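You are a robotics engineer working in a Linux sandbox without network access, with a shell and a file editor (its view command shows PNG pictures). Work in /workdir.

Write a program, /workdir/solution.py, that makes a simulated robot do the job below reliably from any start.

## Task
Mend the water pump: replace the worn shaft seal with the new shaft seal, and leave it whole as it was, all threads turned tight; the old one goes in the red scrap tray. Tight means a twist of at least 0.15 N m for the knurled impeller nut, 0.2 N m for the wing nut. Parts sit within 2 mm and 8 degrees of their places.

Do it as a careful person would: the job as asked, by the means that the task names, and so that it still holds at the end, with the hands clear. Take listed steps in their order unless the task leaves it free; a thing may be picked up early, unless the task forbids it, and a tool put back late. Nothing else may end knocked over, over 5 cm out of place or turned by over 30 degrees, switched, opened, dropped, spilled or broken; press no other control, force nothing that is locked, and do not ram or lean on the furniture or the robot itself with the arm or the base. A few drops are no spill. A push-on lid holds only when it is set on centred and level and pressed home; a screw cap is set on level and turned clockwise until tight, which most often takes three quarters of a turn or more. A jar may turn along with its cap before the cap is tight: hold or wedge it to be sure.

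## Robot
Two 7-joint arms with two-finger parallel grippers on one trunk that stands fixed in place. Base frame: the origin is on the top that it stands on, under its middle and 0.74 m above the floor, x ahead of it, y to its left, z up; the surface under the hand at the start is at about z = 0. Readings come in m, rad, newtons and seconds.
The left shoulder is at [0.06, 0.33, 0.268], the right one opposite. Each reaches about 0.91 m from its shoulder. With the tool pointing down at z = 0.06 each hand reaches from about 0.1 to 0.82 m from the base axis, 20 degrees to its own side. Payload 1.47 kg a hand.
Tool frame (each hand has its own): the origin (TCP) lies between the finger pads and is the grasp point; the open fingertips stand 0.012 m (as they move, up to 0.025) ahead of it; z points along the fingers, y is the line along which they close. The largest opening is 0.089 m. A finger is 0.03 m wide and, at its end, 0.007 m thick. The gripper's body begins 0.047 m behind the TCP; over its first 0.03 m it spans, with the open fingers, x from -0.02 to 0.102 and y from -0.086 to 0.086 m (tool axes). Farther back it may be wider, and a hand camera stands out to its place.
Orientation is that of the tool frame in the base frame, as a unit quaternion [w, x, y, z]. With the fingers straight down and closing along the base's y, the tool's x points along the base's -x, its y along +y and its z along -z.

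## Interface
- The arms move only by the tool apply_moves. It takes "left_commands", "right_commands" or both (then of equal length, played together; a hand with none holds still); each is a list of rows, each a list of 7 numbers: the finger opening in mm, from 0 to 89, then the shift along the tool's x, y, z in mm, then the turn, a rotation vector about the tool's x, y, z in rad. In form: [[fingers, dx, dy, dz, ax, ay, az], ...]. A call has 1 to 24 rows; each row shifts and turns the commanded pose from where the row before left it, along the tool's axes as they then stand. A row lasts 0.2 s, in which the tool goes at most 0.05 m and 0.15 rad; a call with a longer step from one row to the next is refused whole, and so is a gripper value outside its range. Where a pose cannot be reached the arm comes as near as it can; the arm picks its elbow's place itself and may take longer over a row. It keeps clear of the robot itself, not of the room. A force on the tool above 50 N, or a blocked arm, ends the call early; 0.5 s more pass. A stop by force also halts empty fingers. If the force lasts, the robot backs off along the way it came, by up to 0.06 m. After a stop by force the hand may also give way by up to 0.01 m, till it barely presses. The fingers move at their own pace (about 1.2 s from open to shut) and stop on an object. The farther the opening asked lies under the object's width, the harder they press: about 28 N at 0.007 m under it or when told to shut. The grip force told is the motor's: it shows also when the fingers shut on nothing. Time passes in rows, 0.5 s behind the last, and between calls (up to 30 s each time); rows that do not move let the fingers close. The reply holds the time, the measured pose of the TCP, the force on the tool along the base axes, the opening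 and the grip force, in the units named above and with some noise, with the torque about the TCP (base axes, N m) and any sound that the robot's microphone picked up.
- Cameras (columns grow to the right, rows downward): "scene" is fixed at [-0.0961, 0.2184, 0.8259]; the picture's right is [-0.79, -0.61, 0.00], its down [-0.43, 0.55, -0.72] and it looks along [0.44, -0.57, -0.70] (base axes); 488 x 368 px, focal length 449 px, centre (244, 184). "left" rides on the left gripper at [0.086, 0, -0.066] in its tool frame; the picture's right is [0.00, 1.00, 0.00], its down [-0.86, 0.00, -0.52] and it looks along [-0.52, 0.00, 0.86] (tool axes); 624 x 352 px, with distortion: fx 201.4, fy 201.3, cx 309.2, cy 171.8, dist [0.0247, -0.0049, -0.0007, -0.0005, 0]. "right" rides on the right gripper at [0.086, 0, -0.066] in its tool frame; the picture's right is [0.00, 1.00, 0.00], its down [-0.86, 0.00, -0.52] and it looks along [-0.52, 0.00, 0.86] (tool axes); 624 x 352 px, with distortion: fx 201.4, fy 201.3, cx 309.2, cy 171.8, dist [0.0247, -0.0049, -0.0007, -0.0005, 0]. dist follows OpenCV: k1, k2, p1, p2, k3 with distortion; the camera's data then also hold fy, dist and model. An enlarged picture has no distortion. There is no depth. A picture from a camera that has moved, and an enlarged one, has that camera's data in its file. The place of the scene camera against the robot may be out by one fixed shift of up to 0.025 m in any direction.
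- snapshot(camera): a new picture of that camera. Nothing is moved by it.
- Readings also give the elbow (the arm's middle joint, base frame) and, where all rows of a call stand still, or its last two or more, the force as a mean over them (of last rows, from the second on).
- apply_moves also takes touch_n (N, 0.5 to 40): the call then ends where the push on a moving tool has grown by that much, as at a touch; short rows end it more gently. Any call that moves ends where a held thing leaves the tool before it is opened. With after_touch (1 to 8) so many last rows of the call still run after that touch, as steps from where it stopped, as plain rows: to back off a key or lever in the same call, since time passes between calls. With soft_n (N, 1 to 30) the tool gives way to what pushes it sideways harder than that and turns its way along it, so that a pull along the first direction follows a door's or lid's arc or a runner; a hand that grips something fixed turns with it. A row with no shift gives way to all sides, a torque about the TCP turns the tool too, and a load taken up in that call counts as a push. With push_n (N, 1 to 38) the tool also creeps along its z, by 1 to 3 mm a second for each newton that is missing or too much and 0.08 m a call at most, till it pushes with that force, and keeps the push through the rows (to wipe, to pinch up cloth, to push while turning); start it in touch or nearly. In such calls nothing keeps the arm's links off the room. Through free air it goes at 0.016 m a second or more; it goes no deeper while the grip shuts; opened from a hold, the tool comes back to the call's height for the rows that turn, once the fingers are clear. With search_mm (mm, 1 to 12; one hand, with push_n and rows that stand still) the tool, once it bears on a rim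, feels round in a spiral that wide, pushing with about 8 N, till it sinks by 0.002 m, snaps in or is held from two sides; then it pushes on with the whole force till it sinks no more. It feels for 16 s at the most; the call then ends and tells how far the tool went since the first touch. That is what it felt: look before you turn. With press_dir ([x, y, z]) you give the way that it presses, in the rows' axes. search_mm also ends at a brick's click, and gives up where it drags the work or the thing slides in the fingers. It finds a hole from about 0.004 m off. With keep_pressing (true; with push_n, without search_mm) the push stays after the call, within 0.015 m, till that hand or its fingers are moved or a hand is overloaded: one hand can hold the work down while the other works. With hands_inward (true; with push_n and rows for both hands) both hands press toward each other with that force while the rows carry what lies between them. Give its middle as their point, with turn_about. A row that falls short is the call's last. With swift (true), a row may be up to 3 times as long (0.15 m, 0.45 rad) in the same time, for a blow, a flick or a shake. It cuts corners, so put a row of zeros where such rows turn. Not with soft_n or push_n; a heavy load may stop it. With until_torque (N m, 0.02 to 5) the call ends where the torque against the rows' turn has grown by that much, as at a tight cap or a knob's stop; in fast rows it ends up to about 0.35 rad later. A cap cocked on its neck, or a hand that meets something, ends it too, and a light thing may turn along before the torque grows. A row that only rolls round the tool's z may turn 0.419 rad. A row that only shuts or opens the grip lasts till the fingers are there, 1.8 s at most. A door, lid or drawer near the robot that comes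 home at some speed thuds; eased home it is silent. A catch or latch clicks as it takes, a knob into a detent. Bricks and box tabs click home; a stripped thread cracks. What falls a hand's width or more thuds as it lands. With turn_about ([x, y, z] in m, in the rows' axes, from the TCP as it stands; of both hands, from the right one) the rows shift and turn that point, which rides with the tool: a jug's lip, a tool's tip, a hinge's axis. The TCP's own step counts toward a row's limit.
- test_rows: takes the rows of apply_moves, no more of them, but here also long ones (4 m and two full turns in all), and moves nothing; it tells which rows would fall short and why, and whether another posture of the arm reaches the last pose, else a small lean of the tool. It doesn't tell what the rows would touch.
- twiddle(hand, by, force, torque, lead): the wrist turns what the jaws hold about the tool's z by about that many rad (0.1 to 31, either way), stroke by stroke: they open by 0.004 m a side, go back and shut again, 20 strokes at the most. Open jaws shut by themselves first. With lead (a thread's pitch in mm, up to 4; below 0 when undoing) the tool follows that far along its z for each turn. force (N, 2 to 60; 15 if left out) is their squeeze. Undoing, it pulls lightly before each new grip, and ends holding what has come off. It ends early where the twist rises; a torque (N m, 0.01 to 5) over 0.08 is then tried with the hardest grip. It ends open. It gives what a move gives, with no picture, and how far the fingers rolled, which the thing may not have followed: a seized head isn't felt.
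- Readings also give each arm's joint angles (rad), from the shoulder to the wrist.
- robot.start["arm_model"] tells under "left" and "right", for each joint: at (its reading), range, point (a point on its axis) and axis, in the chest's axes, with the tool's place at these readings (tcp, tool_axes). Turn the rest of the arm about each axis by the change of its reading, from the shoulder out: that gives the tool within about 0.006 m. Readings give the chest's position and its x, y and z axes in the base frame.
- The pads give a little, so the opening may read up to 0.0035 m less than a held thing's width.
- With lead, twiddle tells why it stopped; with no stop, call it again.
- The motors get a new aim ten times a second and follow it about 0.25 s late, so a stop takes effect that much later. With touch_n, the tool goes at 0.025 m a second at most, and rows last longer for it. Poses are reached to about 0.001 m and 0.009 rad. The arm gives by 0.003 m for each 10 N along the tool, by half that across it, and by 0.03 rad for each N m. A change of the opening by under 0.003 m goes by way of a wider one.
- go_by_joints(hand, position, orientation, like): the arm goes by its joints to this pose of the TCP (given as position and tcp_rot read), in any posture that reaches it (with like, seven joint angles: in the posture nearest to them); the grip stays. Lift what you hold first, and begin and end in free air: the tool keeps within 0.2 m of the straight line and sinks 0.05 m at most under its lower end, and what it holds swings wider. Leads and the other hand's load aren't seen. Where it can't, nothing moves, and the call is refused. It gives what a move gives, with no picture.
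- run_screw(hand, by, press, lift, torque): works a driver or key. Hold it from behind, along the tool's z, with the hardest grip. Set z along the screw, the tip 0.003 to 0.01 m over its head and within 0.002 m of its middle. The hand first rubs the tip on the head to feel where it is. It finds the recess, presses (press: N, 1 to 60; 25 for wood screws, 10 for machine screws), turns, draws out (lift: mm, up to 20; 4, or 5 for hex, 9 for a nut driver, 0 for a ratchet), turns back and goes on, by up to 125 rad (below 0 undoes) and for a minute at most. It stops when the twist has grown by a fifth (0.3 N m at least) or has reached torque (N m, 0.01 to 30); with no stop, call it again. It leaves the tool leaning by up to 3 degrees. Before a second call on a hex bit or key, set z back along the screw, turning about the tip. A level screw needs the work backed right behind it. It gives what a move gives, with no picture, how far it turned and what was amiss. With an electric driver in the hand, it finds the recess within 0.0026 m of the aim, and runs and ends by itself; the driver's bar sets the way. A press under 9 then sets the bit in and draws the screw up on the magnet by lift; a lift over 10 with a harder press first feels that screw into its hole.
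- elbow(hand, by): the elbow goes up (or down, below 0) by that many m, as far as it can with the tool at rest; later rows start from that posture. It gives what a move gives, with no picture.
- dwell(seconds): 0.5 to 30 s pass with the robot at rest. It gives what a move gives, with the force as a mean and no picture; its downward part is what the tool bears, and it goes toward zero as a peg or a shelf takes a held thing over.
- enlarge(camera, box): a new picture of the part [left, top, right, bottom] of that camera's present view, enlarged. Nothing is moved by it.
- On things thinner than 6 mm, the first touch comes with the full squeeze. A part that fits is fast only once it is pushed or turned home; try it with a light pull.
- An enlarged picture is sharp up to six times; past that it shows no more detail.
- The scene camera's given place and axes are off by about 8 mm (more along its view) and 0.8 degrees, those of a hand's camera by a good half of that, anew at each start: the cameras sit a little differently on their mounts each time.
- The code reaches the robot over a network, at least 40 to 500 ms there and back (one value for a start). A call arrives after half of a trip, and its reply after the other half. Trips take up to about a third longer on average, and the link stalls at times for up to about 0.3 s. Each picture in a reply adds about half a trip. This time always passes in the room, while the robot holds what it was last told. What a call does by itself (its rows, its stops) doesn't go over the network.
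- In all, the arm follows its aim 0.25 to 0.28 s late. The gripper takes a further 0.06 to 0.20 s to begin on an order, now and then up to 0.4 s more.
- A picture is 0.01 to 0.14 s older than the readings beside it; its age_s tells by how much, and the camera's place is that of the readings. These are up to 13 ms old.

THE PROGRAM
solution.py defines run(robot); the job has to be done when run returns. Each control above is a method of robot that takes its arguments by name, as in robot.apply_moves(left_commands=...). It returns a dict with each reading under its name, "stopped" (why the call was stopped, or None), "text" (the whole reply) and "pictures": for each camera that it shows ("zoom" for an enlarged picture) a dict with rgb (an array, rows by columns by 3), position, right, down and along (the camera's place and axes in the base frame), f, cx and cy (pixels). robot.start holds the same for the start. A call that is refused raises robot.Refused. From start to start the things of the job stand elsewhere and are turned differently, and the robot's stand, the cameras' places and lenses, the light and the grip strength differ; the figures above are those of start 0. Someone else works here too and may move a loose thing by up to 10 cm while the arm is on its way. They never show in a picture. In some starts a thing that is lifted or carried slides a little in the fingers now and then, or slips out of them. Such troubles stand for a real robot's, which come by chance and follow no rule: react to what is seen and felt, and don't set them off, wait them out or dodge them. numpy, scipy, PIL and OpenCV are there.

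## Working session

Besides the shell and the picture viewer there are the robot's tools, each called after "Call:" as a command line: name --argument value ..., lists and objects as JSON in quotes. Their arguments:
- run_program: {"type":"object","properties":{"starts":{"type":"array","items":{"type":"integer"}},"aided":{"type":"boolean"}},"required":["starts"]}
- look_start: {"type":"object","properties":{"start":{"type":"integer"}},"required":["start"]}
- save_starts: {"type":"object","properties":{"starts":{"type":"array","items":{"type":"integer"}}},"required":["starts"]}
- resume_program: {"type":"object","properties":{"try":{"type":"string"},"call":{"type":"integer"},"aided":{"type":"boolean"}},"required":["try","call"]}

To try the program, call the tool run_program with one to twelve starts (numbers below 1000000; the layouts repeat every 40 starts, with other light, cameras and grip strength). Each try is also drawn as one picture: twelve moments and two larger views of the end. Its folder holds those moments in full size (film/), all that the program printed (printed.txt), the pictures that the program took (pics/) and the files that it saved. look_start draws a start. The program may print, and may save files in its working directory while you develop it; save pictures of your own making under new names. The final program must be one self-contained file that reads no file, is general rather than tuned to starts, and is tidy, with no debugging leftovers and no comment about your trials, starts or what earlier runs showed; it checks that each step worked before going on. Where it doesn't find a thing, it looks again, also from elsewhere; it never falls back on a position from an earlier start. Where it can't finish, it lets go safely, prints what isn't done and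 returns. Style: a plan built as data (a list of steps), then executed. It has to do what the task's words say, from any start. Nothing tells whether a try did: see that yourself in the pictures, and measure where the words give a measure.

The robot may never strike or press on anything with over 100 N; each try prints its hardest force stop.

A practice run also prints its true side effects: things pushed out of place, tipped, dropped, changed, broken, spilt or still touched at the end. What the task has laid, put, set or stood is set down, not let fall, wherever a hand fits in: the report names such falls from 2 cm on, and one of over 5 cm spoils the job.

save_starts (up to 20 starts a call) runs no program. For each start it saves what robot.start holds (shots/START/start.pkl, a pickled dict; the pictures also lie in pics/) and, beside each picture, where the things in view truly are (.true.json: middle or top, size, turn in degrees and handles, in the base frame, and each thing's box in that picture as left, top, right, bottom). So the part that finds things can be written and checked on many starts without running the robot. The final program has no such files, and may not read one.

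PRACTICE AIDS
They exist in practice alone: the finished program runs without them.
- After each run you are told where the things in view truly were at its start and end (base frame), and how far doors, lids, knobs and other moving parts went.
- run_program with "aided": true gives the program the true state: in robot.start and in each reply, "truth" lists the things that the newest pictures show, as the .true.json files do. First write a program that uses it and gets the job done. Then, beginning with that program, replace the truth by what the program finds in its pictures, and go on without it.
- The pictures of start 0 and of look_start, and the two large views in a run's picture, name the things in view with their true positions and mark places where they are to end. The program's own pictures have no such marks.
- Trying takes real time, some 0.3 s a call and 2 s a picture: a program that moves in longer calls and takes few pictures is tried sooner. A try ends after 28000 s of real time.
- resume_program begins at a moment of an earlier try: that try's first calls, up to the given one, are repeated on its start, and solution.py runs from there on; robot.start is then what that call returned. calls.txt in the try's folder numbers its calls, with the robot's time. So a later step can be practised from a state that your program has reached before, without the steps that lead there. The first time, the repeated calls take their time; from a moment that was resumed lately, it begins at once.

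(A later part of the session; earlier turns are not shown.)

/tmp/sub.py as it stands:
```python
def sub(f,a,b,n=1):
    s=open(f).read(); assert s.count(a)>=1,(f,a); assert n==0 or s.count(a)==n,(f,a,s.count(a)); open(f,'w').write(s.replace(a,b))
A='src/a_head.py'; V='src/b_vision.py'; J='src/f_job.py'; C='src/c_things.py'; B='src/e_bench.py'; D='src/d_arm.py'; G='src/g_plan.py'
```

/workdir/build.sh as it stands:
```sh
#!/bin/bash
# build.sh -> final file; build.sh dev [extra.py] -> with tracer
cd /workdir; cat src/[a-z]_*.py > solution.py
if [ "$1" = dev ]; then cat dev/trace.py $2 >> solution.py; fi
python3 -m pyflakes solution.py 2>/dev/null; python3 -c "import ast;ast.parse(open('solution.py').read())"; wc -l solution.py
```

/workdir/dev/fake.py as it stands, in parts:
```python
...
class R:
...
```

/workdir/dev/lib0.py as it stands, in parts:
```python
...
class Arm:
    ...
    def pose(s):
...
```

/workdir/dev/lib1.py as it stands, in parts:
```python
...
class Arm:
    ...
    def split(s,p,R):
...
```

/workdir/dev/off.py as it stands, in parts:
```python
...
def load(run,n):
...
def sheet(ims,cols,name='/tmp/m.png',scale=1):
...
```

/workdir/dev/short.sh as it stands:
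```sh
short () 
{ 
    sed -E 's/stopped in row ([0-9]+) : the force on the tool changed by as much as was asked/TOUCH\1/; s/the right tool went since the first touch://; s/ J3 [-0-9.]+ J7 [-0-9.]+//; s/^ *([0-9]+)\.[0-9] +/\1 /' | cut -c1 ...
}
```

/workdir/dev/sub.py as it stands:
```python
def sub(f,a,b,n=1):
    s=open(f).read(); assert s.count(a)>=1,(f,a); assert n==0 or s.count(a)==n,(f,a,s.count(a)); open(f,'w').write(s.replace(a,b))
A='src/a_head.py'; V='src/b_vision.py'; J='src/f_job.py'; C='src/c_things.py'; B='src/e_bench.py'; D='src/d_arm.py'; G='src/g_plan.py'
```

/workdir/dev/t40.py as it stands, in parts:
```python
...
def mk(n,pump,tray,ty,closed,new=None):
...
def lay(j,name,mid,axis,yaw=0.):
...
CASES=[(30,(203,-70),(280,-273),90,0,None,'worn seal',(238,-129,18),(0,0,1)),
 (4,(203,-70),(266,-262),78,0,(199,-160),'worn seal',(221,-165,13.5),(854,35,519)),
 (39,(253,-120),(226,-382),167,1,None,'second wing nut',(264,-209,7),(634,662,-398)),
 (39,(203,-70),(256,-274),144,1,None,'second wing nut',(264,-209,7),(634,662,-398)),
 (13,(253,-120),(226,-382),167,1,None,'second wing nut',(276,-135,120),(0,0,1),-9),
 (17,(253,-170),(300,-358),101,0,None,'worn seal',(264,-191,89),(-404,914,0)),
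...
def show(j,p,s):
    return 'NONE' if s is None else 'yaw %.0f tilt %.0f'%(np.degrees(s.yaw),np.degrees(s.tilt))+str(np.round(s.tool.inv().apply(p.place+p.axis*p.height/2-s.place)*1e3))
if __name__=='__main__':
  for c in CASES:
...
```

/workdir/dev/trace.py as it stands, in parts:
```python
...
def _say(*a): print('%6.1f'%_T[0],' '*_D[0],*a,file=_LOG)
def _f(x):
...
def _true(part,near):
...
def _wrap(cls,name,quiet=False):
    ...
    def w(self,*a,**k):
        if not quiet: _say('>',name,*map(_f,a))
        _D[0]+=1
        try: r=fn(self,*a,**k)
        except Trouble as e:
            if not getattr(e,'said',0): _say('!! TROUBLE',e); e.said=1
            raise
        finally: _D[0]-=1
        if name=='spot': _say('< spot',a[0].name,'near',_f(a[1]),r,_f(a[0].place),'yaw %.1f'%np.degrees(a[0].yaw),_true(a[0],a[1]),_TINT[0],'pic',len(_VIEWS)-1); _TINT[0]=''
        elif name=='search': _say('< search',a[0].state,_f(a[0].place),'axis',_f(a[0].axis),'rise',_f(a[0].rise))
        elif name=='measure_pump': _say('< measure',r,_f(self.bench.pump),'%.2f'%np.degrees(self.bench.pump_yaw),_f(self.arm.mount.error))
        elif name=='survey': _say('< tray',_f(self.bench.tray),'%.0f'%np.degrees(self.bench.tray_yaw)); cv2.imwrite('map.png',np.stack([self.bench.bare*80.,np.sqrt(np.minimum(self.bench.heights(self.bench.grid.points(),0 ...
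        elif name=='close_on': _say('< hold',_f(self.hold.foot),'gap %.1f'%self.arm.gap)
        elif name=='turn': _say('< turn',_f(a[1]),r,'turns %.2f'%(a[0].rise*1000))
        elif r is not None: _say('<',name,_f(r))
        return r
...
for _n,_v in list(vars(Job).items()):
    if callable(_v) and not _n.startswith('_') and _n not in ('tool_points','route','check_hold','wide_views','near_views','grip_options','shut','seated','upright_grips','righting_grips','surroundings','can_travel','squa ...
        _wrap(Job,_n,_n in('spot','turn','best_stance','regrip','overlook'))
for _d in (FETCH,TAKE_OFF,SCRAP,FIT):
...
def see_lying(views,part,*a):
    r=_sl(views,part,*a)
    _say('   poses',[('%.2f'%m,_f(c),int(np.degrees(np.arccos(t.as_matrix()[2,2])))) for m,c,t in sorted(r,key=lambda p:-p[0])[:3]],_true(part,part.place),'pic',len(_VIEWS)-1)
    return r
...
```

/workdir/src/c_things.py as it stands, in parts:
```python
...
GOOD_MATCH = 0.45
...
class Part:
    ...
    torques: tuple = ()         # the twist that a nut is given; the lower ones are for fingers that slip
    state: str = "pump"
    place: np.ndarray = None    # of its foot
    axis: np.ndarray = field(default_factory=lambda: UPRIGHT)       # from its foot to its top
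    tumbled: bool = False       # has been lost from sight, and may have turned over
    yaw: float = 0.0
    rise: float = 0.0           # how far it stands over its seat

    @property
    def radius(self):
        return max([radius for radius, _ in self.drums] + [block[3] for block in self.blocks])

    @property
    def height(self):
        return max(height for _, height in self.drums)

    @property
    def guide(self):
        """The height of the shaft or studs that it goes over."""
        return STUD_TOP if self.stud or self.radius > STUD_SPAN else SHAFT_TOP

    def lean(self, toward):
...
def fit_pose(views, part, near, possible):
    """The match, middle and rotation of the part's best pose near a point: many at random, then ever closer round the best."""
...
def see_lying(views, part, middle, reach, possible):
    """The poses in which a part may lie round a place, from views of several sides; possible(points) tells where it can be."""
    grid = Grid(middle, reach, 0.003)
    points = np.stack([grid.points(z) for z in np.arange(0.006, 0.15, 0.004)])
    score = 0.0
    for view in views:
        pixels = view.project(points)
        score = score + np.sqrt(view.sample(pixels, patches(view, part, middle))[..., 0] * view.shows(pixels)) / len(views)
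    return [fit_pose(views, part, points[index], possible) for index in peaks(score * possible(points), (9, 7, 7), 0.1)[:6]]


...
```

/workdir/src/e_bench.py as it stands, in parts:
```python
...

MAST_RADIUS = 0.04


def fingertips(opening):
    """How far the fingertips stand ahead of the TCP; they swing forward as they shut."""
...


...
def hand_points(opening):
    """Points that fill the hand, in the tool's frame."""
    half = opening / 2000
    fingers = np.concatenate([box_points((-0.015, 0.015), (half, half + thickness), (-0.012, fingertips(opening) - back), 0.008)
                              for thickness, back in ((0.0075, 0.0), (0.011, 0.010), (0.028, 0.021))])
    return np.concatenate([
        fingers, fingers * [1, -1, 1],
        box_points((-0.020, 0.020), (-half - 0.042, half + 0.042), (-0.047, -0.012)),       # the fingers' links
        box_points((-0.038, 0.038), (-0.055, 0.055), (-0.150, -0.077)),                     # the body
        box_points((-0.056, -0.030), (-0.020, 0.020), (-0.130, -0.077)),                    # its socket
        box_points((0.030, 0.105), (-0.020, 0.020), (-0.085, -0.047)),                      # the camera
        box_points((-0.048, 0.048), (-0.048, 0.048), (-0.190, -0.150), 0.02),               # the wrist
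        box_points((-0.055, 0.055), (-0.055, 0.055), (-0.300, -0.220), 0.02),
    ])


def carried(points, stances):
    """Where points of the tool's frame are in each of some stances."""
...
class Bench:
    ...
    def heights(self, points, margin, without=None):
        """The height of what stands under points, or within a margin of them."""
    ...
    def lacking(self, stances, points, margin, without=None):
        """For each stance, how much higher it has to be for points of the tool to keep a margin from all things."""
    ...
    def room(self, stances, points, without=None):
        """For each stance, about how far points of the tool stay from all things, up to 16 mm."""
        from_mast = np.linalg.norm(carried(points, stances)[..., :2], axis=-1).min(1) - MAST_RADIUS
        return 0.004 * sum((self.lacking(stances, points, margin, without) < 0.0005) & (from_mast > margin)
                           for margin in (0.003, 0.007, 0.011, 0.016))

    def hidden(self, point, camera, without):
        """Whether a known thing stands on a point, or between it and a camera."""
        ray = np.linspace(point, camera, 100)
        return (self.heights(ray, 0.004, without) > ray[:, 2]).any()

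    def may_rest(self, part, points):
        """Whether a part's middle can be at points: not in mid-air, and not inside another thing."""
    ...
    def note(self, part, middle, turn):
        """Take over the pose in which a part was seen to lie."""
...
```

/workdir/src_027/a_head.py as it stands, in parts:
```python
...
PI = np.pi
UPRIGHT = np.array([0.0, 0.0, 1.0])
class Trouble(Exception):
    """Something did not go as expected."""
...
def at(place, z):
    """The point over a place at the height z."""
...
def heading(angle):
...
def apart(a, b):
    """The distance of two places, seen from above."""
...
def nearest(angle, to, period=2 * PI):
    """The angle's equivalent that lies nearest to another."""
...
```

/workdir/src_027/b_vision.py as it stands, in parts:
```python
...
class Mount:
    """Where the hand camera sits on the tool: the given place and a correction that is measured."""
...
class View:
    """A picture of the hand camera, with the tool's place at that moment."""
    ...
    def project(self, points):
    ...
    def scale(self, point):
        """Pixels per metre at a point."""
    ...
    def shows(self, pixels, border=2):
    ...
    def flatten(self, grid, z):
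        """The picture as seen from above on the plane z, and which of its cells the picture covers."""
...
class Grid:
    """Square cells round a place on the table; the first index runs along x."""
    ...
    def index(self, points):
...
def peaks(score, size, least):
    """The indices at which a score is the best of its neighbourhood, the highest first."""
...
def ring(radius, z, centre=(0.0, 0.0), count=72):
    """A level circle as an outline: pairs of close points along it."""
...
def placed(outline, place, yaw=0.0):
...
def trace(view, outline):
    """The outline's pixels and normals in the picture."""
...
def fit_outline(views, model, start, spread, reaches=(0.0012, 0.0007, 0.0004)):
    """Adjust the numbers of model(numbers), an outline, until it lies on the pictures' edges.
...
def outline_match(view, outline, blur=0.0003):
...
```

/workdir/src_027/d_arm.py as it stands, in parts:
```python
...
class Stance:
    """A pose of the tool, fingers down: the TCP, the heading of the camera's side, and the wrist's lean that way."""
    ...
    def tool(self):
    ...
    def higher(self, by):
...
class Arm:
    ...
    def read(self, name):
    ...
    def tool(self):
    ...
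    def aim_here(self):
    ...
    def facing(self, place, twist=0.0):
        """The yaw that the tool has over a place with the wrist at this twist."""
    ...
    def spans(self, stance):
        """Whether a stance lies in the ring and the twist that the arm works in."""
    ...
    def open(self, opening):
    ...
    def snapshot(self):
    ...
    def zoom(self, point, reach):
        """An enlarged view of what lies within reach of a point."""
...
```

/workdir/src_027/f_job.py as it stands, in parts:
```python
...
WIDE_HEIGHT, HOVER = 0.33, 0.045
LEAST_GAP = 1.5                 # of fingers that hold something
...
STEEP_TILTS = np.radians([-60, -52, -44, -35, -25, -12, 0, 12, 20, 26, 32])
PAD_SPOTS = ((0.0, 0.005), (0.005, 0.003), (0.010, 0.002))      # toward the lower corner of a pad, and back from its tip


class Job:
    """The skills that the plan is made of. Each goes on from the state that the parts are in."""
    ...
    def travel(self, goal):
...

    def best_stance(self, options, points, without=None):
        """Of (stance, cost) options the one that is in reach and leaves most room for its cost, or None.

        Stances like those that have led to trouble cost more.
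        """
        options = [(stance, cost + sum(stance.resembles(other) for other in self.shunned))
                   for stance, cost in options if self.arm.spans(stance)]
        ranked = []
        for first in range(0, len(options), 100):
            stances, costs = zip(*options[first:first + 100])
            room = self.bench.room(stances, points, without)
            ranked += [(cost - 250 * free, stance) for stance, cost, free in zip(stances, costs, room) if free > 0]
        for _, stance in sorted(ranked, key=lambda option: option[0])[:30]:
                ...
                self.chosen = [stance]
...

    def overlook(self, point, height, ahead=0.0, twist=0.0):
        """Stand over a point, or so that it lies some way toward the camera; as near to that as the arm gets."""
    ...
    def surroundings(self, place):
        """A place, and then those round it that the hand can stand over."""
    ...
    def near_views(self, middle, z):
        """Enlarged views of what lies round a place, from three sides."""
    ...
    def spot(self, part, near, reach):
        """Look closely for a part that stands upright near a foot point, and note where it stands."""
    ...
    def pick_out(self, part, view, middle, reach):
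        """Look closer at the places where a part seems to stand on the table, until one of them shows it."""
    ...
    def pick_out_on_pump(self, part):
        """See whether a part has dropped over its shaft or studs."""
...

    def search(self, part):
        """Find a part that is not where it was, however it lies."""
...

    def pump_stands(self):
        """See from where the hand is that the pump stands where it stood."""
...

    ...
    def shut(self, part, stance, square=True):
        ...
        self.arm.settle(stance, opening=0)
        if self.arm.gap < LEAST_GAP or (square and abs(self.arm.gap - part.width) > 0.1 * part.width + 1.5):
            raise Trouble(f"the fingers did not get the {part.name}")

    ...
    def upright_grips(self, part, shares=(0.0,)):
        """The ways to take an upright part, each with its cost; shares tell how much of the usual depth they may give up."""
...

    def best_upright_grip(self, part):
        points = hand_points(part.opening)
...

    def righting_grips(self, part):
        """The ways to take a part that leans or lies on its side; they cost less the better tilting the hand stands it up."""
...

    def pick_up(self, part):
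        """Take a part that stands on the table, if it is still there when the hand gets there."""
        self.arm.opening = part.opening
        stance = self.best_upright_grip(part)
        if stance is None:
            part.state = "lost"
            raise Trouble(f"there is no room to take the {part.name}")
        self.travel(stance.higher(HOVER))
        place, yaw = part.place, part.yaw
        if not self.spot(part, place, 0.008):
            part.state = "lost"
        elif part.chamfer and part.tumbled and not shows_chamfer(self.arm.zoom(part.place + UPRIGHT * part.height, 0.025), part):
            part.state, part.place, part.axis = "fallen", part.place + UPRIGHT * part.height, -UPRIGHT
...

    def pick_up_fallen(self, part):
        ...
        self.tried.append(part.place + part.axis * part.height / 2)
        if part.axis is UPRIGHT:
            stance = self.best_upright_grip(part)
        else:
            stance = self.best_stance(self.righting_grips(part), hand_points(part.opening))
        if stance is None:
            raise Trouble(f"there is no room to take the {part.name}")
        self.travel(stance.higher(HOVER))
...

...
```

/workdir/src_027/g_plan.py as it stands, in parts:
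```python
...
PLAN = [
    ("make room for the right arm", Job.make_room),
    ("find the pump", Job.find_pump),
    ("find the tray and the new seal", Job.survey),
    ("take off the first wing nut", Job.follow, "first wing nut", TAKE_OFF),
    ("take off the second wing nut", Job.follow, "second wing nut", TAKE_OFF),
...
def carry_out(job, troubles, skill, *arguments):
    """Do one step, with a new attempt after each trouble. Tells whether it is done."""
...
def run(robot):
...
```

```bash
cd /workdir; cat > /tmp/e.py <<'E'
exec(open('dev/sub.py').read())
sub(B,'''        from_mast = np.linalg.norm(carried(points, stances)[..., :2], axis=-1).min(1) - MAST_RADIUS
        return 0.004 * sum((self.lacking(stances, points, margin, without) < 0.0005) & (from_mast > margin)
                           for margin in (0.003, 0.007, 0.011, 0.016))
''','''        from_mast = np.linalg.norm(carried(points, stances)[..., :2], axis=-1).min(1) - MAST_RADIUS
        room = np.zeros(len(stances))
        for kept, margin in zip((0.0, *MARGINS), MARGINS):
            left = np.flatnonzero((room == kept) & (from_mast > margin))
            if len(left):
                room[left[self.lacking([stances[k] for k in left], points, margin, without) < 0.0005]] = margin
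        return room
''')
sub(B,"MAST_RADIUS = 0.04\n","MAST_RADIUS = 0.04\nMARGINS = (0.001, 0.003, 0.007, 0.011, 0.016)\n")
sub(J,"def best_stance(self, options, points, without=None):","def best_stance(self, options, points, without=None, least_room=0.003):")
sub(J,"if free > 0]","if free >= least_room]")
E
python3 /tmp/e.py
cat > dev/t41.py <<'E'
src=open('/workdir/dev/t40.py').read().split("if __name__")[0]; exec(src)
def tight(self,part,step=PI/12,alongs=(0,.007,-.007,.013,-.013)):
    waist=part.place+part.axis*part.waist; ahead=self.arm.facing(waist)
    for tw,tilt,along in product(np.arange(-2.3,2.31,step),STEEP_TILTS,alongs):
        s=Stance(waist,ahead-tw,tilt); s.place=waist-s.tool.apply([along,0,fingertips(part.width)-.002])
        yield s,abs(tilt)+150*abs(along)
for c in CASES:
    j=mk(*c[:6]); p=lay(j,*c[6:]); t0=time.time()
    o=[s for s,_ in tight(j,p) if j.arm.spans(s)]
    out=[]
    for op in (p.opening,p.opening-5):
        r=np.concatenate([j.bench.room(o[k:k+100],hand_points(op)) for k in range(0,len(o),100)]); out.append([(r>=m).sum() for m in MARGINS[:3]])
    print(c[0],p.name,len(o),np.array(out).tolist(),show(j,p,o[np.argmax(r)]),'%.0fs'%(time.time()-t0))
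E
python3 dev/t41.py
```

```text
30 worn seal 814 [[2, 0, 0], [0, 0, 0]] yaw 180 tilt -25[-13.  -0.  23.] 1s
4 worn seal 754 [[64, 20, 0], [51, 17, 0]] yaw 133 tilt -52[-13.   0.  23.] 1s
39 second wing nut 771 [[9, 2, 0], [2, 2, 0]] yaw 118 tilt -44[-13.  -3.  21.] 1s
39 second wing nut 771 [[10, 7, 4], [8, 6, 3]] yaw 58 tilt 0[-16.  -1.  21.] 1s
13 second wing nut 846 [[134, 88, 30], [102, 63, 15]] yaw 159 tilt -12[12.  0. 26.] 1s
17 worn seal 788 [[0, 0, 0], [0, 0, 0]] yaw 166 tilt -25[-13.   0.  23.] 1s
17 worn seal 794 [[0, 0, 0], [0, 0, 0]] yaw 167 tilt -25[-13.   0.  23.] 1s
```

```bash
cd /workdir; cat > /tmp/a.py <<'E'
src=open('/workdir/dev/t40.py').read().split("if __name__")[0]; exec(src)
def why(j,p,yaw,tilt,along,op,deep=.002):
    waist=p.place+p.axis*p.waist
    s=Stance(waist,np.radians(yaw),np.radians(tilt)); s.place=waist-s.tool.apply([along,0,fingertips(p.width)-deep])
    P=hand_points(op); W=carried(P,[s])[0]; top=j.bench.heights(W,.001); bad=top+(top>.004)*.0005-W[:,2]>.0005
    print(yaw,tilt,along,j.arm.spans(s),bad.sum(),'tool',np.round(P[bad].min(0)*1e3) if bad.any() else '',np.round(P[bad].max(0)*1e3) if bad.any() else '','tops',np.unique(np.round(top[bad]*1e3)))
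c=CASES[0]; j=mk(*c[:6]); p=lay(j,*c[6:])
for y in (110,135,150):
  for t in (-60,-44,-25): why(j,p,y,t,-.013,30)
for y in (-60,-45,-30): why(j,p,y,32,.013,30)
c=CASES[5]; j=mk(*c[:6]); p=lay(j,*c[6:])
for y,a in ((118,-.013),(-62,.013),(118,-.017)): why(j,p,y,0,a,30)
c=CASES[6]; j=mk(*c[:6]); p=lay(j,*c[6:])
for y,a in ((123,-.013),(-57,.013)): why(j,p,y,0,a,30)
E
python3 /tmp/a.py
```

```text
110 -60 -0.013 True 7 tool [-56. -29. -77.] [15. 20. 25.] tops [ 31. 102.]
110 -44 -0.013 True 18 tool [  0. -43. -12.] [ 20. -15.  25.] tops [102. 119.]
110 -25 -0.013 True 41 tool [ -8. -47. -47.] [ 20. -15.  25.] tops [ 76. 102. 119.]
135 -60 -0.013 True 5 tool [ -56.  -22. -190.] [15. 48. 25.] tops [ 31.  97. 102. 129.]
135 -44 -0.013 True 9 tool [  8. -26.   4.] [15. 43. 25.] tops [ 56. 102. 119.]
135 -25 -0.013 True 29 tool [  0. -36. -12.] [20. 57. 25.] tops [ 56.  76.  98. 102. 119.]
150 -60 -0.013 True 45 tool [ -55.  -22. -260.] [55. 55. 25.] tops [ 56.  76.  94.  96. 102. 106. 109. 118. 119. 132. 142. 143. 145. 155. 156. 166. 167. 168. 178. 179. 180. 190. 191. 192. 193. 203. 204. 215. 217. 227. 228. 240. 251.
 252.]
150 -44 -0.013 True 20 tool [ -55.  -22. -300.] [20. 57. 25.] tops [ 56.  76.  98. 102. 167. 190. 203. 239. 251. 252.]
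150 -25 -0.013 True 41 tool [-10. -26. -47.] [51. 57. 25.] tops [ 56.  76.  98. 102. 119.]
-60 32 0.013 True 25 tool [-20. -43. -47.] [105.  43.  25.] tops [ 31.  56. 102. 119.]
-45 32 0.013 True 22 tool [-20. -57. -12.] [ 0. 29. 25.] tops [ 56.  76.  98. 102. 119.]
-30 32 0.013 True 28 tool [-20. -57. -12.] [ 8. 26. 25.] tops [ 56.  76.  98. 102.]
118 0 -0.013 True 4 tool [-15. -26.  15.] [-15.  26.  25.] tops [102.]
-62 0 0.013 True 4 tool [ 15. -26.  15.] [15. 26. 25.] tops [102.]
118 0 -0.017 True 0 tool   tops []
123 0 -0.013 True 22 tool [-15. -43.   4.] [15. 43. 15.] tops [102.]
-57 0 0.013 True 22 tool [-15. -43.   4.] [15. 43. 15.] tops [102.]
```

```bash
cd /workdir; cat > /tmp/e.py <<'E'
exec(open('dev/sub.py').read())
s=open(J).read()
a=s.index("    def best_upright_grip(self, part):"); b=s.index("    def pick_up(self, part):")
s=s[:a]+'''    def righting_grips(self, part, spots):
        """The ways to take a part that lies anyhow; they cost less the better tilting the hand then stands it up."""
        waist = part.place + part.axis * (part.height - 0.002 if part.axis is UPRIGHT else part.waist)
        ahead, way = self.arm.facing(waist), np.arctan2(part.axis[1], part.axis[0])
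        small = part.radius < 0.02 or part.axis is UPRIGHT
        for turn in np.arange(-24, 25, 1 if small else 12) * PI / 12:
            yaw = nearest(way, ahead, PI) + turn
            lean, sideways = part.lean(yaw), np.arcsin(abs(part.axis @ heading(yaw + PI / 2)))
            for tilt, (along, deep) in product(STEEP_TILTS, spots) if small else [(lean, spots[0])]:
                stance = Stance(waist, yaw, tilt)
                stance.place = waist - stance.tool.apply([np.copysign(1, tilt) * along, 0, fingertips(part.width) - deep])
                left = abs(tilt - lean - np.clip(tilt - lean, STEEP_TILTS[0], STEEP_TILTS[-1]))
                upset = min(left + 2 * sideways, max(np.arccos(part.axis[2]), 1.6))
                yield stance, 6 * upset + abs(tilt) + 150 * abs(along) + 2 * abs(np.sin(2 * turn)) * (part.axis is not UPRIGHT)

    def best_grip(self, part):
        """The best stance to take a part in, or None."""
        points = hand_points(part.opening)
        if part.axis is not UPRIGHT:
            return self.best_stance(self.righting_grips(part, PAD_SPOTS), points)
        return (self.best_stance(self.upright_grips(part), points, part)
                or self.best_stance(self.upright_grips(part, (0.25, 0.45, 0.65)), points, part))

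'''+s[b:]
open(J,'w').write(s)
sub(J,'''        stance = self.best_upright_grip(part)
        if stance is None:
            part.state = "lost"
            raise Trouble(f"there is no room to take the {part.name}")
        self.travel(stance.higher(HOVER))
        place, yaw = part.place, part.yaw
        if not self.spot(part, place, 0.008):
            part.state = "lost"
''','''        part.axis, stance = UPRIGHT, None
        stance = self.best_grip(part)
        if stance is None:
            part.state = "fallen"
            return
        self.travel(stance.higher(HOVER))
        place, yaw = part.place, part.yaw
        if not self.spot(part, place, 0.008):
            rim = placed(ring(*part.rims[0], count=4)[:, 0], place)
            part.state = "fallen" if any(self.bench.hidden(point, self.arm.camera, part) for point in rim) else "lost"
'''.replace("part.axis, stance = UPRIGHT, None","part.axis = UPRIGHT"))
sub(J,'''        if part.axis is UPRIGHT:
            stance = self.best_upright_grip(part)
        else:
            stance = self.best_stance(self.righting_grips(part), hand_points(part.opening))
        if stance is None:
            raise''','''        stance = self.best_grip(part)
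        if stance is None:
            self.arm.opening -= 5
            stance = self.best_stance(self.righting_grips(part, CORNER_SPOTS), hand_points(self.arm.opening), least_room=MARGINS[0])
        if stance is None:
            raise''')
sub(J,'''and back from its tip
''','''and back from its tip
CORNER_SPOTS = [(along, 0.002) for along in (0.0, 0.007, -0.007, 0.013, -0.013, -0.017)]
''')
sub(D,'''    @property
    def gap(self):''','''    @property
    def camera(self):
        return self.tcp + self.tool.apply(self.mount.place)

    @property
    def gap(self):''')
E
python3 /tmp/e.py
cat > dev/t41.py <<'E'
src=open('/workdir/dev/t40.py').read().split("if __name__")[0]; exec(src)
for c in CASES:
    j=mk(*c[:6]); p=lay(j,*c[6:]); t0=time.time()
    s=j.best_grip(p); t1=time.time()
    s2=s or j.best_stance(j.righting_grips(p,CORNER_SPOTS),hand_points(p.opening-5),least_room=.001)
    print(c[0],p.name,show(j,p,s),show(j,p,s2),'%.0fs %.0fs'%(t1-t0,time.time()-t1))
E
python3 dev/t41.py
```

```text
30 worn seal NONE yaw -45 tilt 20[-6. -0. 27.] 1s 1s
4 worn seal yaw 137 tilt -35[-5.  0. 22.] yaw 137 tilt -35[-5.  0. 22.] 0s 0s
39 second wing nut yaw -74 tilt 32[11.  3. 20.] yaw -74 tilt 32[11.  3. 20.] 0s 0s
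39 second wing nut yaw 61 tilt -12[-13.  -1.  20.] yaw 61 tilt -12[-13.  -1.  20.] 0s 0s
13 second wing nut NONE yaw -30 tilt 0[ 0. -0. 30.] 0s 1s
17 worn seal NONE NONE 1s 1s
17 worn seal NONE yaw 120 tilt 0[-17.   0.  27.] 1s 1s
```

```bash
cd /workdir; cat > /tmp/a.py <<'E'
exec(open('/workdir/dev/off.py').read())
import os
# a wide view with the fingers at 60 mm
for k in range(0,30):
    d=pickle.load(open(f'/workdir/runs/027_start17/v{k:03d}.pkl','rb'))
    if d['pic']['f']<210 and k>3: break
M=Mount.__new__(Mount); M.place=d['place']; M.axes=Rotation.from_quat(d['axes']); M.error=d['error']
v=View(d['pic'],d['tcp'],M); print(k)
im=cv2.resize((255*(v.rgb[...,::-1]/255)**.55).astype(np.uint8),None,fx=4,fy=4,interpolation=cv2.INTER_CUBIC)
half=.030; tip=fingertips(60)
for sgn in (1,-1):
  for t in (0,.0075,.011,.015,.028):
    for back in (0,.005,.01,.015,.021,.03,.037):
        u=v.project(v.tcp+v.tool.apply([.015,sgn*(half+t),tip-back])); cv2.circle(im,tuple(np.round((u+.5)*4-.5).astype(int)),3,(0,0,255) if t else (0,255,0),-1)
cv2.imwrite('/tmp/m.png',im[700:1408,600:1900])
E
python3 /tmp/a.py
```

```text
8
```

View /tmp/m.png

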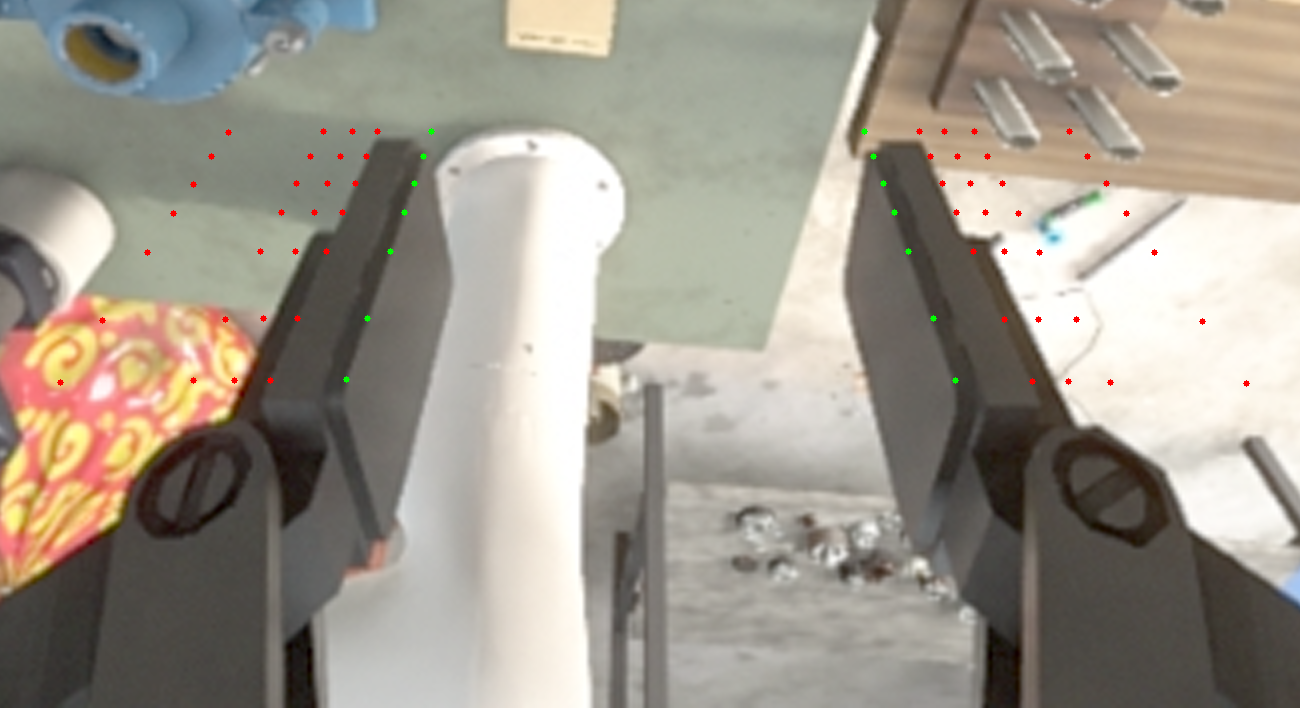

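```bash
cd /workdir; cat > /tmp/e.py <<'E'
exec(open('dev/sub.py').read())
sub(B,"((0.0075, 0.0), (0.011, 0.010), (0.028, 0.021))","((0.0075, 0.0), (0.012, 0.016), (0.028, 0.025))")
E
python3 /tmp/e.py; python3 dev/t41.py; cat dev/t19.py | head -30; ls runs/022_start2 | head
```

```text
30 worn seal NONE yaw -45 tilt 12[-6. -0. 27.] 1s 1s
4 worn seal yaw 137 tilt -35[-5.  0. 22.] yaw 137 tilt -35[-5.  0. 22.] 0s 0s
39 second wing nut yaw -74 tilt 32[11.  3. 20.] yaw -74 tilt 32[11.  3. 20.] 0s 0s
39 second wing nut yaw 61 tilt -12[-13.  -1.  20.] yaw 61 tilt -12[-13.  -1.  20.] 0s 0s
13 second wing nut NONE yaw -30 tilt -12[-15.   0.  30.] 0s 1s
17 worn seal NONE yaw 114 tilt 12[-17.   0.  23.] 0s 1s
17 worn seal NONE yaw -60 tilt -12[12.  0. 27.] 1s 1s
from t16 import *
S=list(allsamples()); R=pickle.load(open('/tmp/poses.pkl','rb'))
for (r,j,b,p,c),poses in zip(S,R):
    T=[x for x in poses if np.linalg.norm(x[1]-c)<.01]
    if not T: continue
    b.note(p,*T[0][1:]); t=time.time()
    if p.state!='fallen' or (p.axis is UPRIGHT and c[2]<.02): continue
    p.state='lost'; up=p.axis is UPRIGHT
    s=j.best_stance(j.upright_grips(p,(0,.3,.55,.7,.85)) if up else j.righting_grips(p),hand_points(p.opening))
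    out='NO ROOM' if s is None else 'tilt %.0f twist %.0f upright at %.0f sideways %.0f tips z %.0f'%(np.degrees(s.tilt),np.degrees(j.arm.facing(s.place)-s.yaw),np.degrees(s.tilt-p.lean(s.yaw)),np.degrees(np.arcsin(p.axis@heading(s.yaw+PI/2))),1e3*(s.place+s.tool.apply(hand_points(p.opening)))[:,2].min())
    print(r['s'],p.name[:11].ljust(11),np.round((c-b.pump)*1e3).astype(int),r['true']['tilt'],out,'%.0fs'%(time.time()-t),flush=True)
calls.txt
drops.pkl
film.png
log.txt
printed.txt
solution.py
v000.pkl
v001.pkl
v002.pkl
v003.pkl
```

```bash
cd /workdir; cat > /tmp/e.py <<'E'
exec(open('dev/sub.py').read())
s=open(J).read()
a=s.index("    def search(self, part):"); b=s.index("    def pump_stands(self):")
s=s[:a]+'''    def look_closer(self, part, point):
        """The match, middle and rotation of the part's best pose near a point, from close views of three sides."""
        views = []
        for twist in (0.0, 1.6, -1.6):
            self.overlook(point, point[2] + 0.15 + part.radius, twist=twist)
            views.append(self.arm.zoom(point, part.radius + 0.02))
        views = [view for view in views if not self.bench.hidden(point, view.camera()[0], part)] or views
        match, middle, turn = fit_pose(views, part, point, lambda points: self.bench.may_rest(part, points))
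        return match * 0.8 ** sum(apart(middle, tried) < 0.01 for tried in self.tried), middle, turn

    def search(self, part):
        """Find a part that is not where it was, however it lies."""
        poses, part.tumbled = [], True
        for middle in self.surroundings(part.place):
            views = []
            for view in self.near_views(middle, 0.05):
                views.append(view)
                if self.pick_out_on_pump(part) or self.pick_out(part, view, middle, 0.13):
                    return
            for point in see_lying(views, part, middle, 0.14, lambda points: self.bench.may_rest(part, points))[:2]:
                poses.append(self.look_closer(part, point))
                if poses[-1][0] > GOOD_MATCH:
                    return self.bench.note(part, *poses[-1][1:])
        match, *pose = max(poses, key=lambda pose: pose[0], default=[0.0])
        if match < 0.75 * GOOD_MATCH:
            raise Trouble(f"the {part.name} is not to be seen")
        self.bench.note(part, *pose)

'''+s[b:]
open(J,'w').write(s)
sub(J,"if self.arm.gap < LEAST_GAP or (square","if self.arm.gap < max(LEAST_GAP, 0.15 * part.width) or (square")
sub(C,'''    """The poses in which a part may lie round a place, from views of several sides; possible(points) tells where it can be."""''',
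'''    """Where round a place a part seems to lie, the likeliest first; possible(points) tells where its middle can be."""''')
sub(C,'''    return [fit_pose(views, part, points[index], possible) for index in peaks(score * possible(points), (9, 7, 7), 0.1)[:6]]
''','''    poses = [fit_pose(views, part, points[index], possible) for index in peaks(score * possible(points), (9, 7, 7), 0.1)[:6]]
    return [place for match, place, _ in sorted(poses, key=lambda pose: -pose[0]) if match > 0.55 * GOOD_MATCH]
''')
sub('dev/trace.py','''    _say('   poses',[('%.2f'%m,_f(c),int(np.degrees(np.arccos(t.as_matrix()[2,2])))) for m,c,t in sorted(r,key=lambda p:-p[0])[:3]],_true(part,part.place),'pic',len(_VIEWS)-1)''',
'''    _say('   lying',_f(r[:3]),_true(part,r[0] if r else part.place),'pic',len(_VIEWS)-1)''')
sub('dev/trace.py',"        elif name=='close_on':","        elif name=='look_closer': _say('< closer %.2f'%r[0],_f(r[1]),'tilt %.0f'%np.degrees(np.arccos(r[2].as_matrix()[2,2])),_true(a[0],r[1]),'pic',len(_VIEWS)-1)\n        elif name=='close_on':")
sub('dev/trace.py',"'best_upright_grip'","'best_grip'")
sub('dev/trace.py',"_n in('spot',","_n in('look_closer','spot',")
E
python3 /tmp/e.py; ./build.sh dev; grep -n "cover" runs/026_start1/log.txt | head -12 | cut -c1-150; sed -n 1,3p runs/026_start1/calls.txt; cat dev/drops2.py | head -30
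```

```text
1819 solution.py
197: 293.4  > follow cover dict
198: 293.4   > lift_off cover
199: 293.4    > grip_on_pump cover 1.067
200: 293.4     > see_on_pump cover 1.067 0.003
204: 298.7      < spot cover near [203.0, -69.9, 96.0] True [203.5, -70.1, 96.0] yaw -0.0 TRUE [203.0, -70.0, 116.0] foot 96 yaw -90.0 tilt 0 tint 0.6
206: 298.7     > close_on cover S([203.0, -69.9, 142.0] y0 t0)
213: 305.6    > lift cover 0.035
215: 308.2   > park cover
227: 321.3     < spot cover near [120.2, 131.7, 0.0] True [120.0, 132.3, 0.0] yaw 83.0 TRUE [120.0, 132.0, 20.0] foot 0 yaw -7.0 tilt 0 tint 0.63 matc
573: 727.5  > follow cover dict
574: 727.5   > pick_up cover
579: 733.8    < spot cover near [120.0, 132.3, 0.0] True [120.1, 132.3, 0.0] yaw 83.0 TRUE [120.0, 132.0, 20.0] foot 0 yaw -7.0 tilt 0 tint 0.62 match
1 4.2 s apply_moves
2 8.6 s go_by_joints
3 9.6 s apply_moves

def dev_run(robot):
    rng=np.random.default_rng(int(abs(robot.start['right_position'][0]*1e4+robot.start['right_position'][2]*1e6)))
    done=set(); sd=Job.set_down
    def set_down(self,stance,state):
        p=self.hold.part; arm=self.arm
        if p.name not in done and p.radius<.02 and state=='table' and self.hold.square:
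            done.add(p.name)
            for tilt in ((-1.0,-.9,.55) if p.flat else (-1.1,)):
                opts=[(Stance(at(stance.place,.035+rng.uniform(0,.01)),arm.facing(stance.place,t),tilt),rng.random()*3) for t in TWISTS]
                s=self.best_stance(opts,self.hold.points(p.opening))
                if s: break
            if s:
                self.travel(s); _say('INJECT',p.name,_f(s)); self.chosen=[]
                arm.send([[p.width+12,0,0,0,0,0,0]]*2); arm.opening=p.width+12
                arm.go(arm.stance.higher(.05)); arm.opening=0; arm.send(arm.still()); self.check_hold()
        return sd(self,stance,state)
    Job.set_down=set_down
    ins=Job.insert
    def insert(self,p):
        if p.name=='new seal' and p.name not in done and self.hold.square: return self.park(p)
        return ins(self,p)
    FIT['hand']=insert
    lay=Job.lay_in_tray
    SCRAP['hand']=lambda self,p: self.park(p) if p.name not in done else lay(self,p)
    _run(robot)
```

```bash
cd /workdir
cat > dev/stage.py <<'E'

def save_job(job,robot,name):
    b=job.bench
    _pickle.dump(dict(start=job.arm.robot.start,error=job.arm.mount.error,bench={k:getattr(b,k) for k in ('pump','pump_yaw','tray','tray_yaw','bare','others')},
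      parts={n:{k:getattr(p,k) for k in ('state','place','yaw','rise')} for n,p in b.parts.items()}),open(name,'wb')); _say('SAVED at call',_N[0])
def load_job(robot,name):
    d=_pickle.load(open(name,'rb')); now=robot.start; robot.start=d['start']; job=Job(robot)
    job.arm.mount.error=d['error']; vars(job.bench).update(d['bench'])
    for n,v in d['parts'].items(): vars(job.bench.parts[n]).update(v)
    job.arm.reading=now; job.arm.opening=min(round(job.arm.gap),89); job.arm.aim_here(); return job
def peek(job,word=''):
    job.arm.snapshot()
    for t in _TRUTH[0] or []:
        if 'pump cover' in t['name']: _say('PEEK',word,{k:t[k] for k in t if k in('centre','yaw','tilt')},'gap %.1f'%job.arm.gap,'grip',job.arm.read('grasp_force'),'F',job.arm.read('force'),'T',job.arm.read('torque')); return t
    _say('PEEK',word,'unseen')
E
cat > dev/x1.py <<'E'

def dev_run(robot):
    job=Job(robot)
    for _,*step in PLAN[:6]: carry_out(job,(Trouble,),*step)
    job.overlook(at((.25,.1),0.),.25); job.arm.snapshot()
    save_job(job,robot,'job.pkl')
    _say([(p.name,p.state,_f(p.place),p.yaw) for p in job.bench.parts.values()])
E
cat dev/stage.py dev/x1.py > /tmp/x.py; ./build.sh dev /tmp/x.py
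```

```text
1841 solution.py
```

Call:
run_program --starts '[1]' --aided true

```text
start 1: the program ran to its end; ended at 632 s after 282 calls; force stops 0; side effects: none; picture: runs/029_start1/film.png
truly, at the start (base frame, m): new shaft seal middle [0.303, -0.021, 0.006], turned -75.0 degrees; pump cover middle [0.203, -0.07, 0.116], turned -90.0 degrees; wing nut middle [0.203, -0.008, 0.12], turned -90.0 degrees; wing nut middle [0.203, -0.132, 0.12], turned -90.0 degrees; red scrap tray top [0.253, -0.206, 0.004], turned -2.0 degrees; leaflet middle [0.449, -0.033, 0.133], turned -95.0 degrees; scrap tray middle [0.253, -0.206, 0.016], turned -2.0 degrees; creased slot liner middle [0.287, -0.492, 0.039], turned -90.0 degrees; creased slot liner middle [0.241, -0.492, 0.039], turned -90.0 degrees; seal card middle [0.163, -0.24, 0.002], turned -90.0 degrees; creased slot liner middle [0.195, -0.492, 0.039], turned -90.0 degrees; water pump body middle [0.208, -0.07, 0.06], turned -90.0 degrees; creased slot liner middle [0.287, -0.548, 0.039], turned -90.0 degrees; creased slot liner middle [0.241, -0.548, 0.039], turned -90.0 degrees; creased slot liner middle [0.149, -0.492, 0.039], turned -90.0 degrees; liner rack middle [0.218, -0.52, 0.015], turned -90.0 degrees
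truly, at the end (base frame, m): new shaft seal middle [0.303, -0.021, 0.006], turned -75.0 degrees; brass impeller middle [0.203, -0.07, 0.096], turned -90.0 degrees; pump cover middle [0.121, 0.131, 0.02], turned -28.0 degrees; knurled impeller nut middle [0.203, -0.07, 0.11], turned -90.0 degrees; wing nut middle [0.247, 0.057, 0.01], turned -127.0 degrees; wing nut middle [0.245, 0.109, 0.01], turned -139.0 degrees; water pump body middle [0.207, -0.07, 0.06], turned -90.0 degrees; leaflet middle [0.449, -0.033, 0.133], turned -95.0 degrees; three-eared end shield middle [0.297, 0.385, 0.014], turned -90.0 degrees; scrap tray middle [0.253, -0.206, 0.016], turned -2.0 degrees; seal card middle [0.163, -0.24, 0.002], turned -90.0 degrees; leaflet middle [0.576, 0.57, 0.133], turned -90.0 degrees; ventilator frame middle [0.243, 0.57, 0.033], turned -90.0 degrees
Trouble: stopped in row 8 (right hand): the held thing left the tool; the commanded pose is now the measured one.
Trouble: there is no room to take the cover.
```

```bash
cd /workdir; . dev/short.sh; sed -n '/> follow cover/,$p' runs/029_start1/log.txt | grep -vE "travel|pick_out|#.* apply [0-9]+  p" | short 200 | head -60; tail -3 runs/029_start1/calls.txt
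```

```text
293 > follow cover dict
293 > lift_off cover
293 > grip_on_pump cover 1.067
293 > see_on_pump cover 1.067 0.003
298 < spot cover near [203.0, -69.9, 96.0] True [203.1, -70.0, 96.0] yaw -0.0 TRUE [203.0, -70.0, 116.0] foot 96 yaw -90.0 tilt 0 tint 0.69 match [0.94 0.79 0.78] pic 17
298 < see_on_pump True
298 > close_on cover S([203.0, -69.9, 142.0] y0 t0)
303 #135 apply 5 touch=6 p [202.5, -70.6, 142.1] y-0 l0.4 F [-0.4, 0.3, -0.2] T 0.01 w53.9 g0 
305 < hold [-0.5, 0.0, 46.5] gap 40.1
305 < grip_on_pump True
305 > lift cover 0.035
308 #137 apply 9 touch=14 p [205.2, -69.2, 176.5] y0 l0.5 F [0.2, -0.5, -4.5] T 0.0 w40.1 g28 
308 > park cover
308 < best_stance S([120.2, 132.5, 46.5] y83 t0)
308 > set_down S([120.2, 132.5, 46.5] y83 t0) table
310 !! TROUBLE stopped in row 8 (right hand): the held thing left the tool; the commanded pose is now the measured one
310 > recover
315 > follow cover dict
315 > search cover
317 < spot cover near [203.0, -69.9, 96.0] False [174.6, 47.0, 0.0] yaw 47.2 TRUE [201.0, -29.0, 134.0] foot 110 yaw -74.0 tilt 3  pic 19
328 < spot cover near [203.0, -69.9, 96.0] False [174.6, 47.0, 0.0] yaw 47.2 TRUE [201.0, -29.0, 134.0] foot 110 yaw -74.0 tilt 3  pic 22
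328 < spot cover near [283.4, -11.4, 0.0] False [174.6, 47.0, 0.0] yaw 47.2 TRUE [201.0, -29.0, 134.0] foot 110 yaw -74.0 tilt 3  pic 23
328 lying ([231.9, -22.9, 26.0]) TRUE [201.0, -29.0, 134.0] foot 110 yaw -74.0 tilt 3 pic 23
362 < closer 0.28 [237.9, -22.0, 28.3] tilt 99 TRUE [201.0, -29.0, 134.0] foot 110 yaw -74.0 tilt 3 pic 26
385 lying ([374.1, -73.8, 107.4],[379.2, -66.2, 128.8],[233.1, -24.4, 26.4]) TRUE [201.0, -29.0, 134.0] foot 110 yaw -74.0 tilt 3 pic 29
428 < closer 0.26 [372.5, -93.0, 121.6] tilt 79 TRUE [201.0, -29.0, 134.0] foot 110 yaw -74.0 tilt 3 pic 32
446 < closer 0.25 [368.6, -70.1, 92.8] tilt 79 TRUE [201.0, -29.0, 134.0] foot 110 yaw -74.0 tilt 3 pic 35
464 lying () TRUE [201.0, -29.0, 134.0] foot 110 yaw -74.0 tilt 3 pic 38
498 < spot cover near [203.0, -69.9, 96.0] False [174.6, 47.0, 0.0] yaw 47.2 TRUE [201.0, -29.0, 134.0] foot 110 yaw -74.0 tilt 3  pic 42
498 < spot cover near [236.1, 15.8, 0.0] False [174.6, 47.0, 0.0] yaw 47.2 TRUE [201.0, -29.0, 134.0] foot 110 yaw -74.0 tilt 3  pic 43
498 lying ([154.6, -90.3, 27.1]) TRUE [201.0, -29.0, 134.0] foot 110 yaw -74.0 tilt 3 pic 43
533 < closer 0.50 [155.1, -83.3, 22.1] tilt 102 TRUE [201.0, -29.0, 134.0] foot 110 yaw -74.0 tilt 3 pic 46
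533 < search fallen [174.7, -82.9, 71.9] axis [-976.4, -18.4, -215.1] rise 0.000
533 > pick_up_fallen cover
533 !! TROUBLE there is no room to take the cover
533 > recover
539 > follow cover dict
539 > search cover
543 < spot cover near [203.0, -69.9, 96.0] False [174.7, -82.9, 71.9] yaw 88.8 TRUE [201.0, -29.0, 134.0] foot 110 yaw -74.0 tilt 3  pic 48
548 < spot cover near [203.0, -69.9, 96.0] False [174.7, -82.9, 71.9] yaw 88.8 TRUE [201.0, -29.0, 134.0] foot 110 yaw -74.0 tilt 3  pic 50
554 < spot cover near [203.0, -69.9, 96.0] False [174.7, -82.9, 71.9] yaw 88.8 TRUE [201.0, -29.0, 134.0] foot 110 yaw -74.0 tilt 3  pic 52
554 lying ([201.2, -30.2, 133.2],[204.8, -33.0, 126.5],[158.6, -39.9, 16.1]) TRUE [201.0, -29.0, 134.0] foot 110 yaw -74.0 tilt 3 pic 52
596 < closer 0.80 [201.8, -29.5, 133.8] tilt 3 TRUE [201.0, -29.0, 134.0] foot 110 yaw -74.0 tilt 3 pic 55
596 < search fallen [201.8, -29.5, 113.8] axis [0.0, 0.0, 1000.0] rise 0.000
596 > pick_up_fallen cover
596 < best_stance S([201.8, -29.5, 159.8] y65 t0)
607 > close_on cover S([201.8, -29.5, 159.8] y65 t0)
611 #223 apply 5 touch=6 p [201.2, -29.2, 162.5] y65 l0.2 F [0.1, 0.2, -0.4] T 0.02 w53.8 g0 
613 < hold [-1.3, -0.0, 45.9] gap 39.9
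613 > lift cover 0.045
616 #225 apply 11 touch=14 p [202.6, -29.4, 205.3] y65 l0.5 F [1.1, -0.8, -3.6] T 0.01 w39.9 g28 
616 > park cover
616 < best_stance S([119.6, 133.2, 45.9] y111 t0)
616 > set_down S([119.6, 133.2, 45.9] y111 t0) table
623 #229 apply 3 touch=3 p [119.4, 132.1, 54.1] y111 l0.4 F [-0.2, 0.2, -3.7] T 0.0 w39.9 g28 
625 #230 apply 11 touch=2.5 p [120.6, 131.9, 46.9] y111 l0.4 F [0.7, -0.3, -4.0] T -0.02 w39.5 g28 TOUCH5
625 > let_go table [121.3, 130.4, 0.0]
628 < spot cover near [121.3, 130.4, 0.0] True [121.4, 130.7, 0.0] yaw 62.3 TRUE [121.0, 131.0, 20.0] foot 0 yaw -28.0 tilt 0 tint 0.61 match [0.89 0.59 0.78] pic 56
631 SAVED at call 235
631 [('first wing nut', 'table', '[246.4, 57.0, 0.0]', np.float64(1.6365621147490776)), ('second wing nut', 'table', '[244.6, 109.2, 0.0]', np.float64(1.417103093442843)), ('cover', 'table', '[121.4, 
280 629.2 s test_rows
281 631.6 s apply_moves
282 631.8 s snapshot
```

```bash
cd /workdir
cat > /tmp/a.py <<'E'
exec(open('/workdir/dev/off.py').read())
M,V=views('027_start22')
c=np.array([.251,.035,0.])
use=[v for v in V[100:] if v.focal[0]>300 and v.shows(v.project(ring(.046,.035,c)[:,0])).all()]
use=sorted(use,key=lambda v:-v.scale(c))[:1]+[v for v in use if v.focal[0]<500][:8]
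print([(round(v.scale(c)),np.round(v.camera()[0]*1e3)) for v in use])
ims=[]
for v in use[:4]:
    g=Grid(c,.08,.00025); ims.append(v.flatten(g,.036)[0][...,::-1])
sheet(ims,2,scale=.8)
for r,z in ((.045,.034),(.0345,.04),(.030,.04),(.0145,.034),(.0335,.04),(.028,.034)):
    x=fit_outline(use,lambda x:ring(x[2],x[3],x),[*c[:2],r,z],[.001,.001,.001,.003],(.001,.0006,.0004)); print(np.round(x*1e3,1),np.array([outline_match(v,ring(x[2],x[3],x)) for v in use]))
E
python3 /tmp/a.py
```

```text
[(2950, array([ 58.,  51., 335.])), (997, array([ 61.,  21., 336.])), (1189, array([258.,  97., 335.])), (1210, array([298.,  21., 334.])), (1156, array([179.,  69., 334.])), (1134, array([280., 242., 335.])), (1221, array([128., 100., 335.])), (1228, array([246.,  79., 332.])), (1226, array([286.,   5., 333.]))]
[251.4  35.5  44.9  34.6] [0.83 0.15 0.09 0.13 0.08 0.19 0.11 0.85 0.83]
[251.   35.5  34.5  39.6] [ 0.93 -0.    0.12  0.19  0.08  0.13  0.03  0.88  0.93]
[251.3  35.5  29.9  40.7] [ 0.95 -0.04  0.08  0.19  0.01  0.03 -0.06  0.92  0.83]
[250.8  35.7  14.9  34.3] [ 0.96  0.12  0.   -0.02  0.15  0.04  0.17  0.92  0.84]
[250.8  35.4  33.3  41.7] [ 0.86 -0.04  0.12  0.18  0.06  0.05 -0.03  0.87  0.88]
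[250.7  34.8  28.2  34.4] [ 0.29  0.05  0.06  0.14  0.03  0.03 -0.02  0.65  0.52]
```

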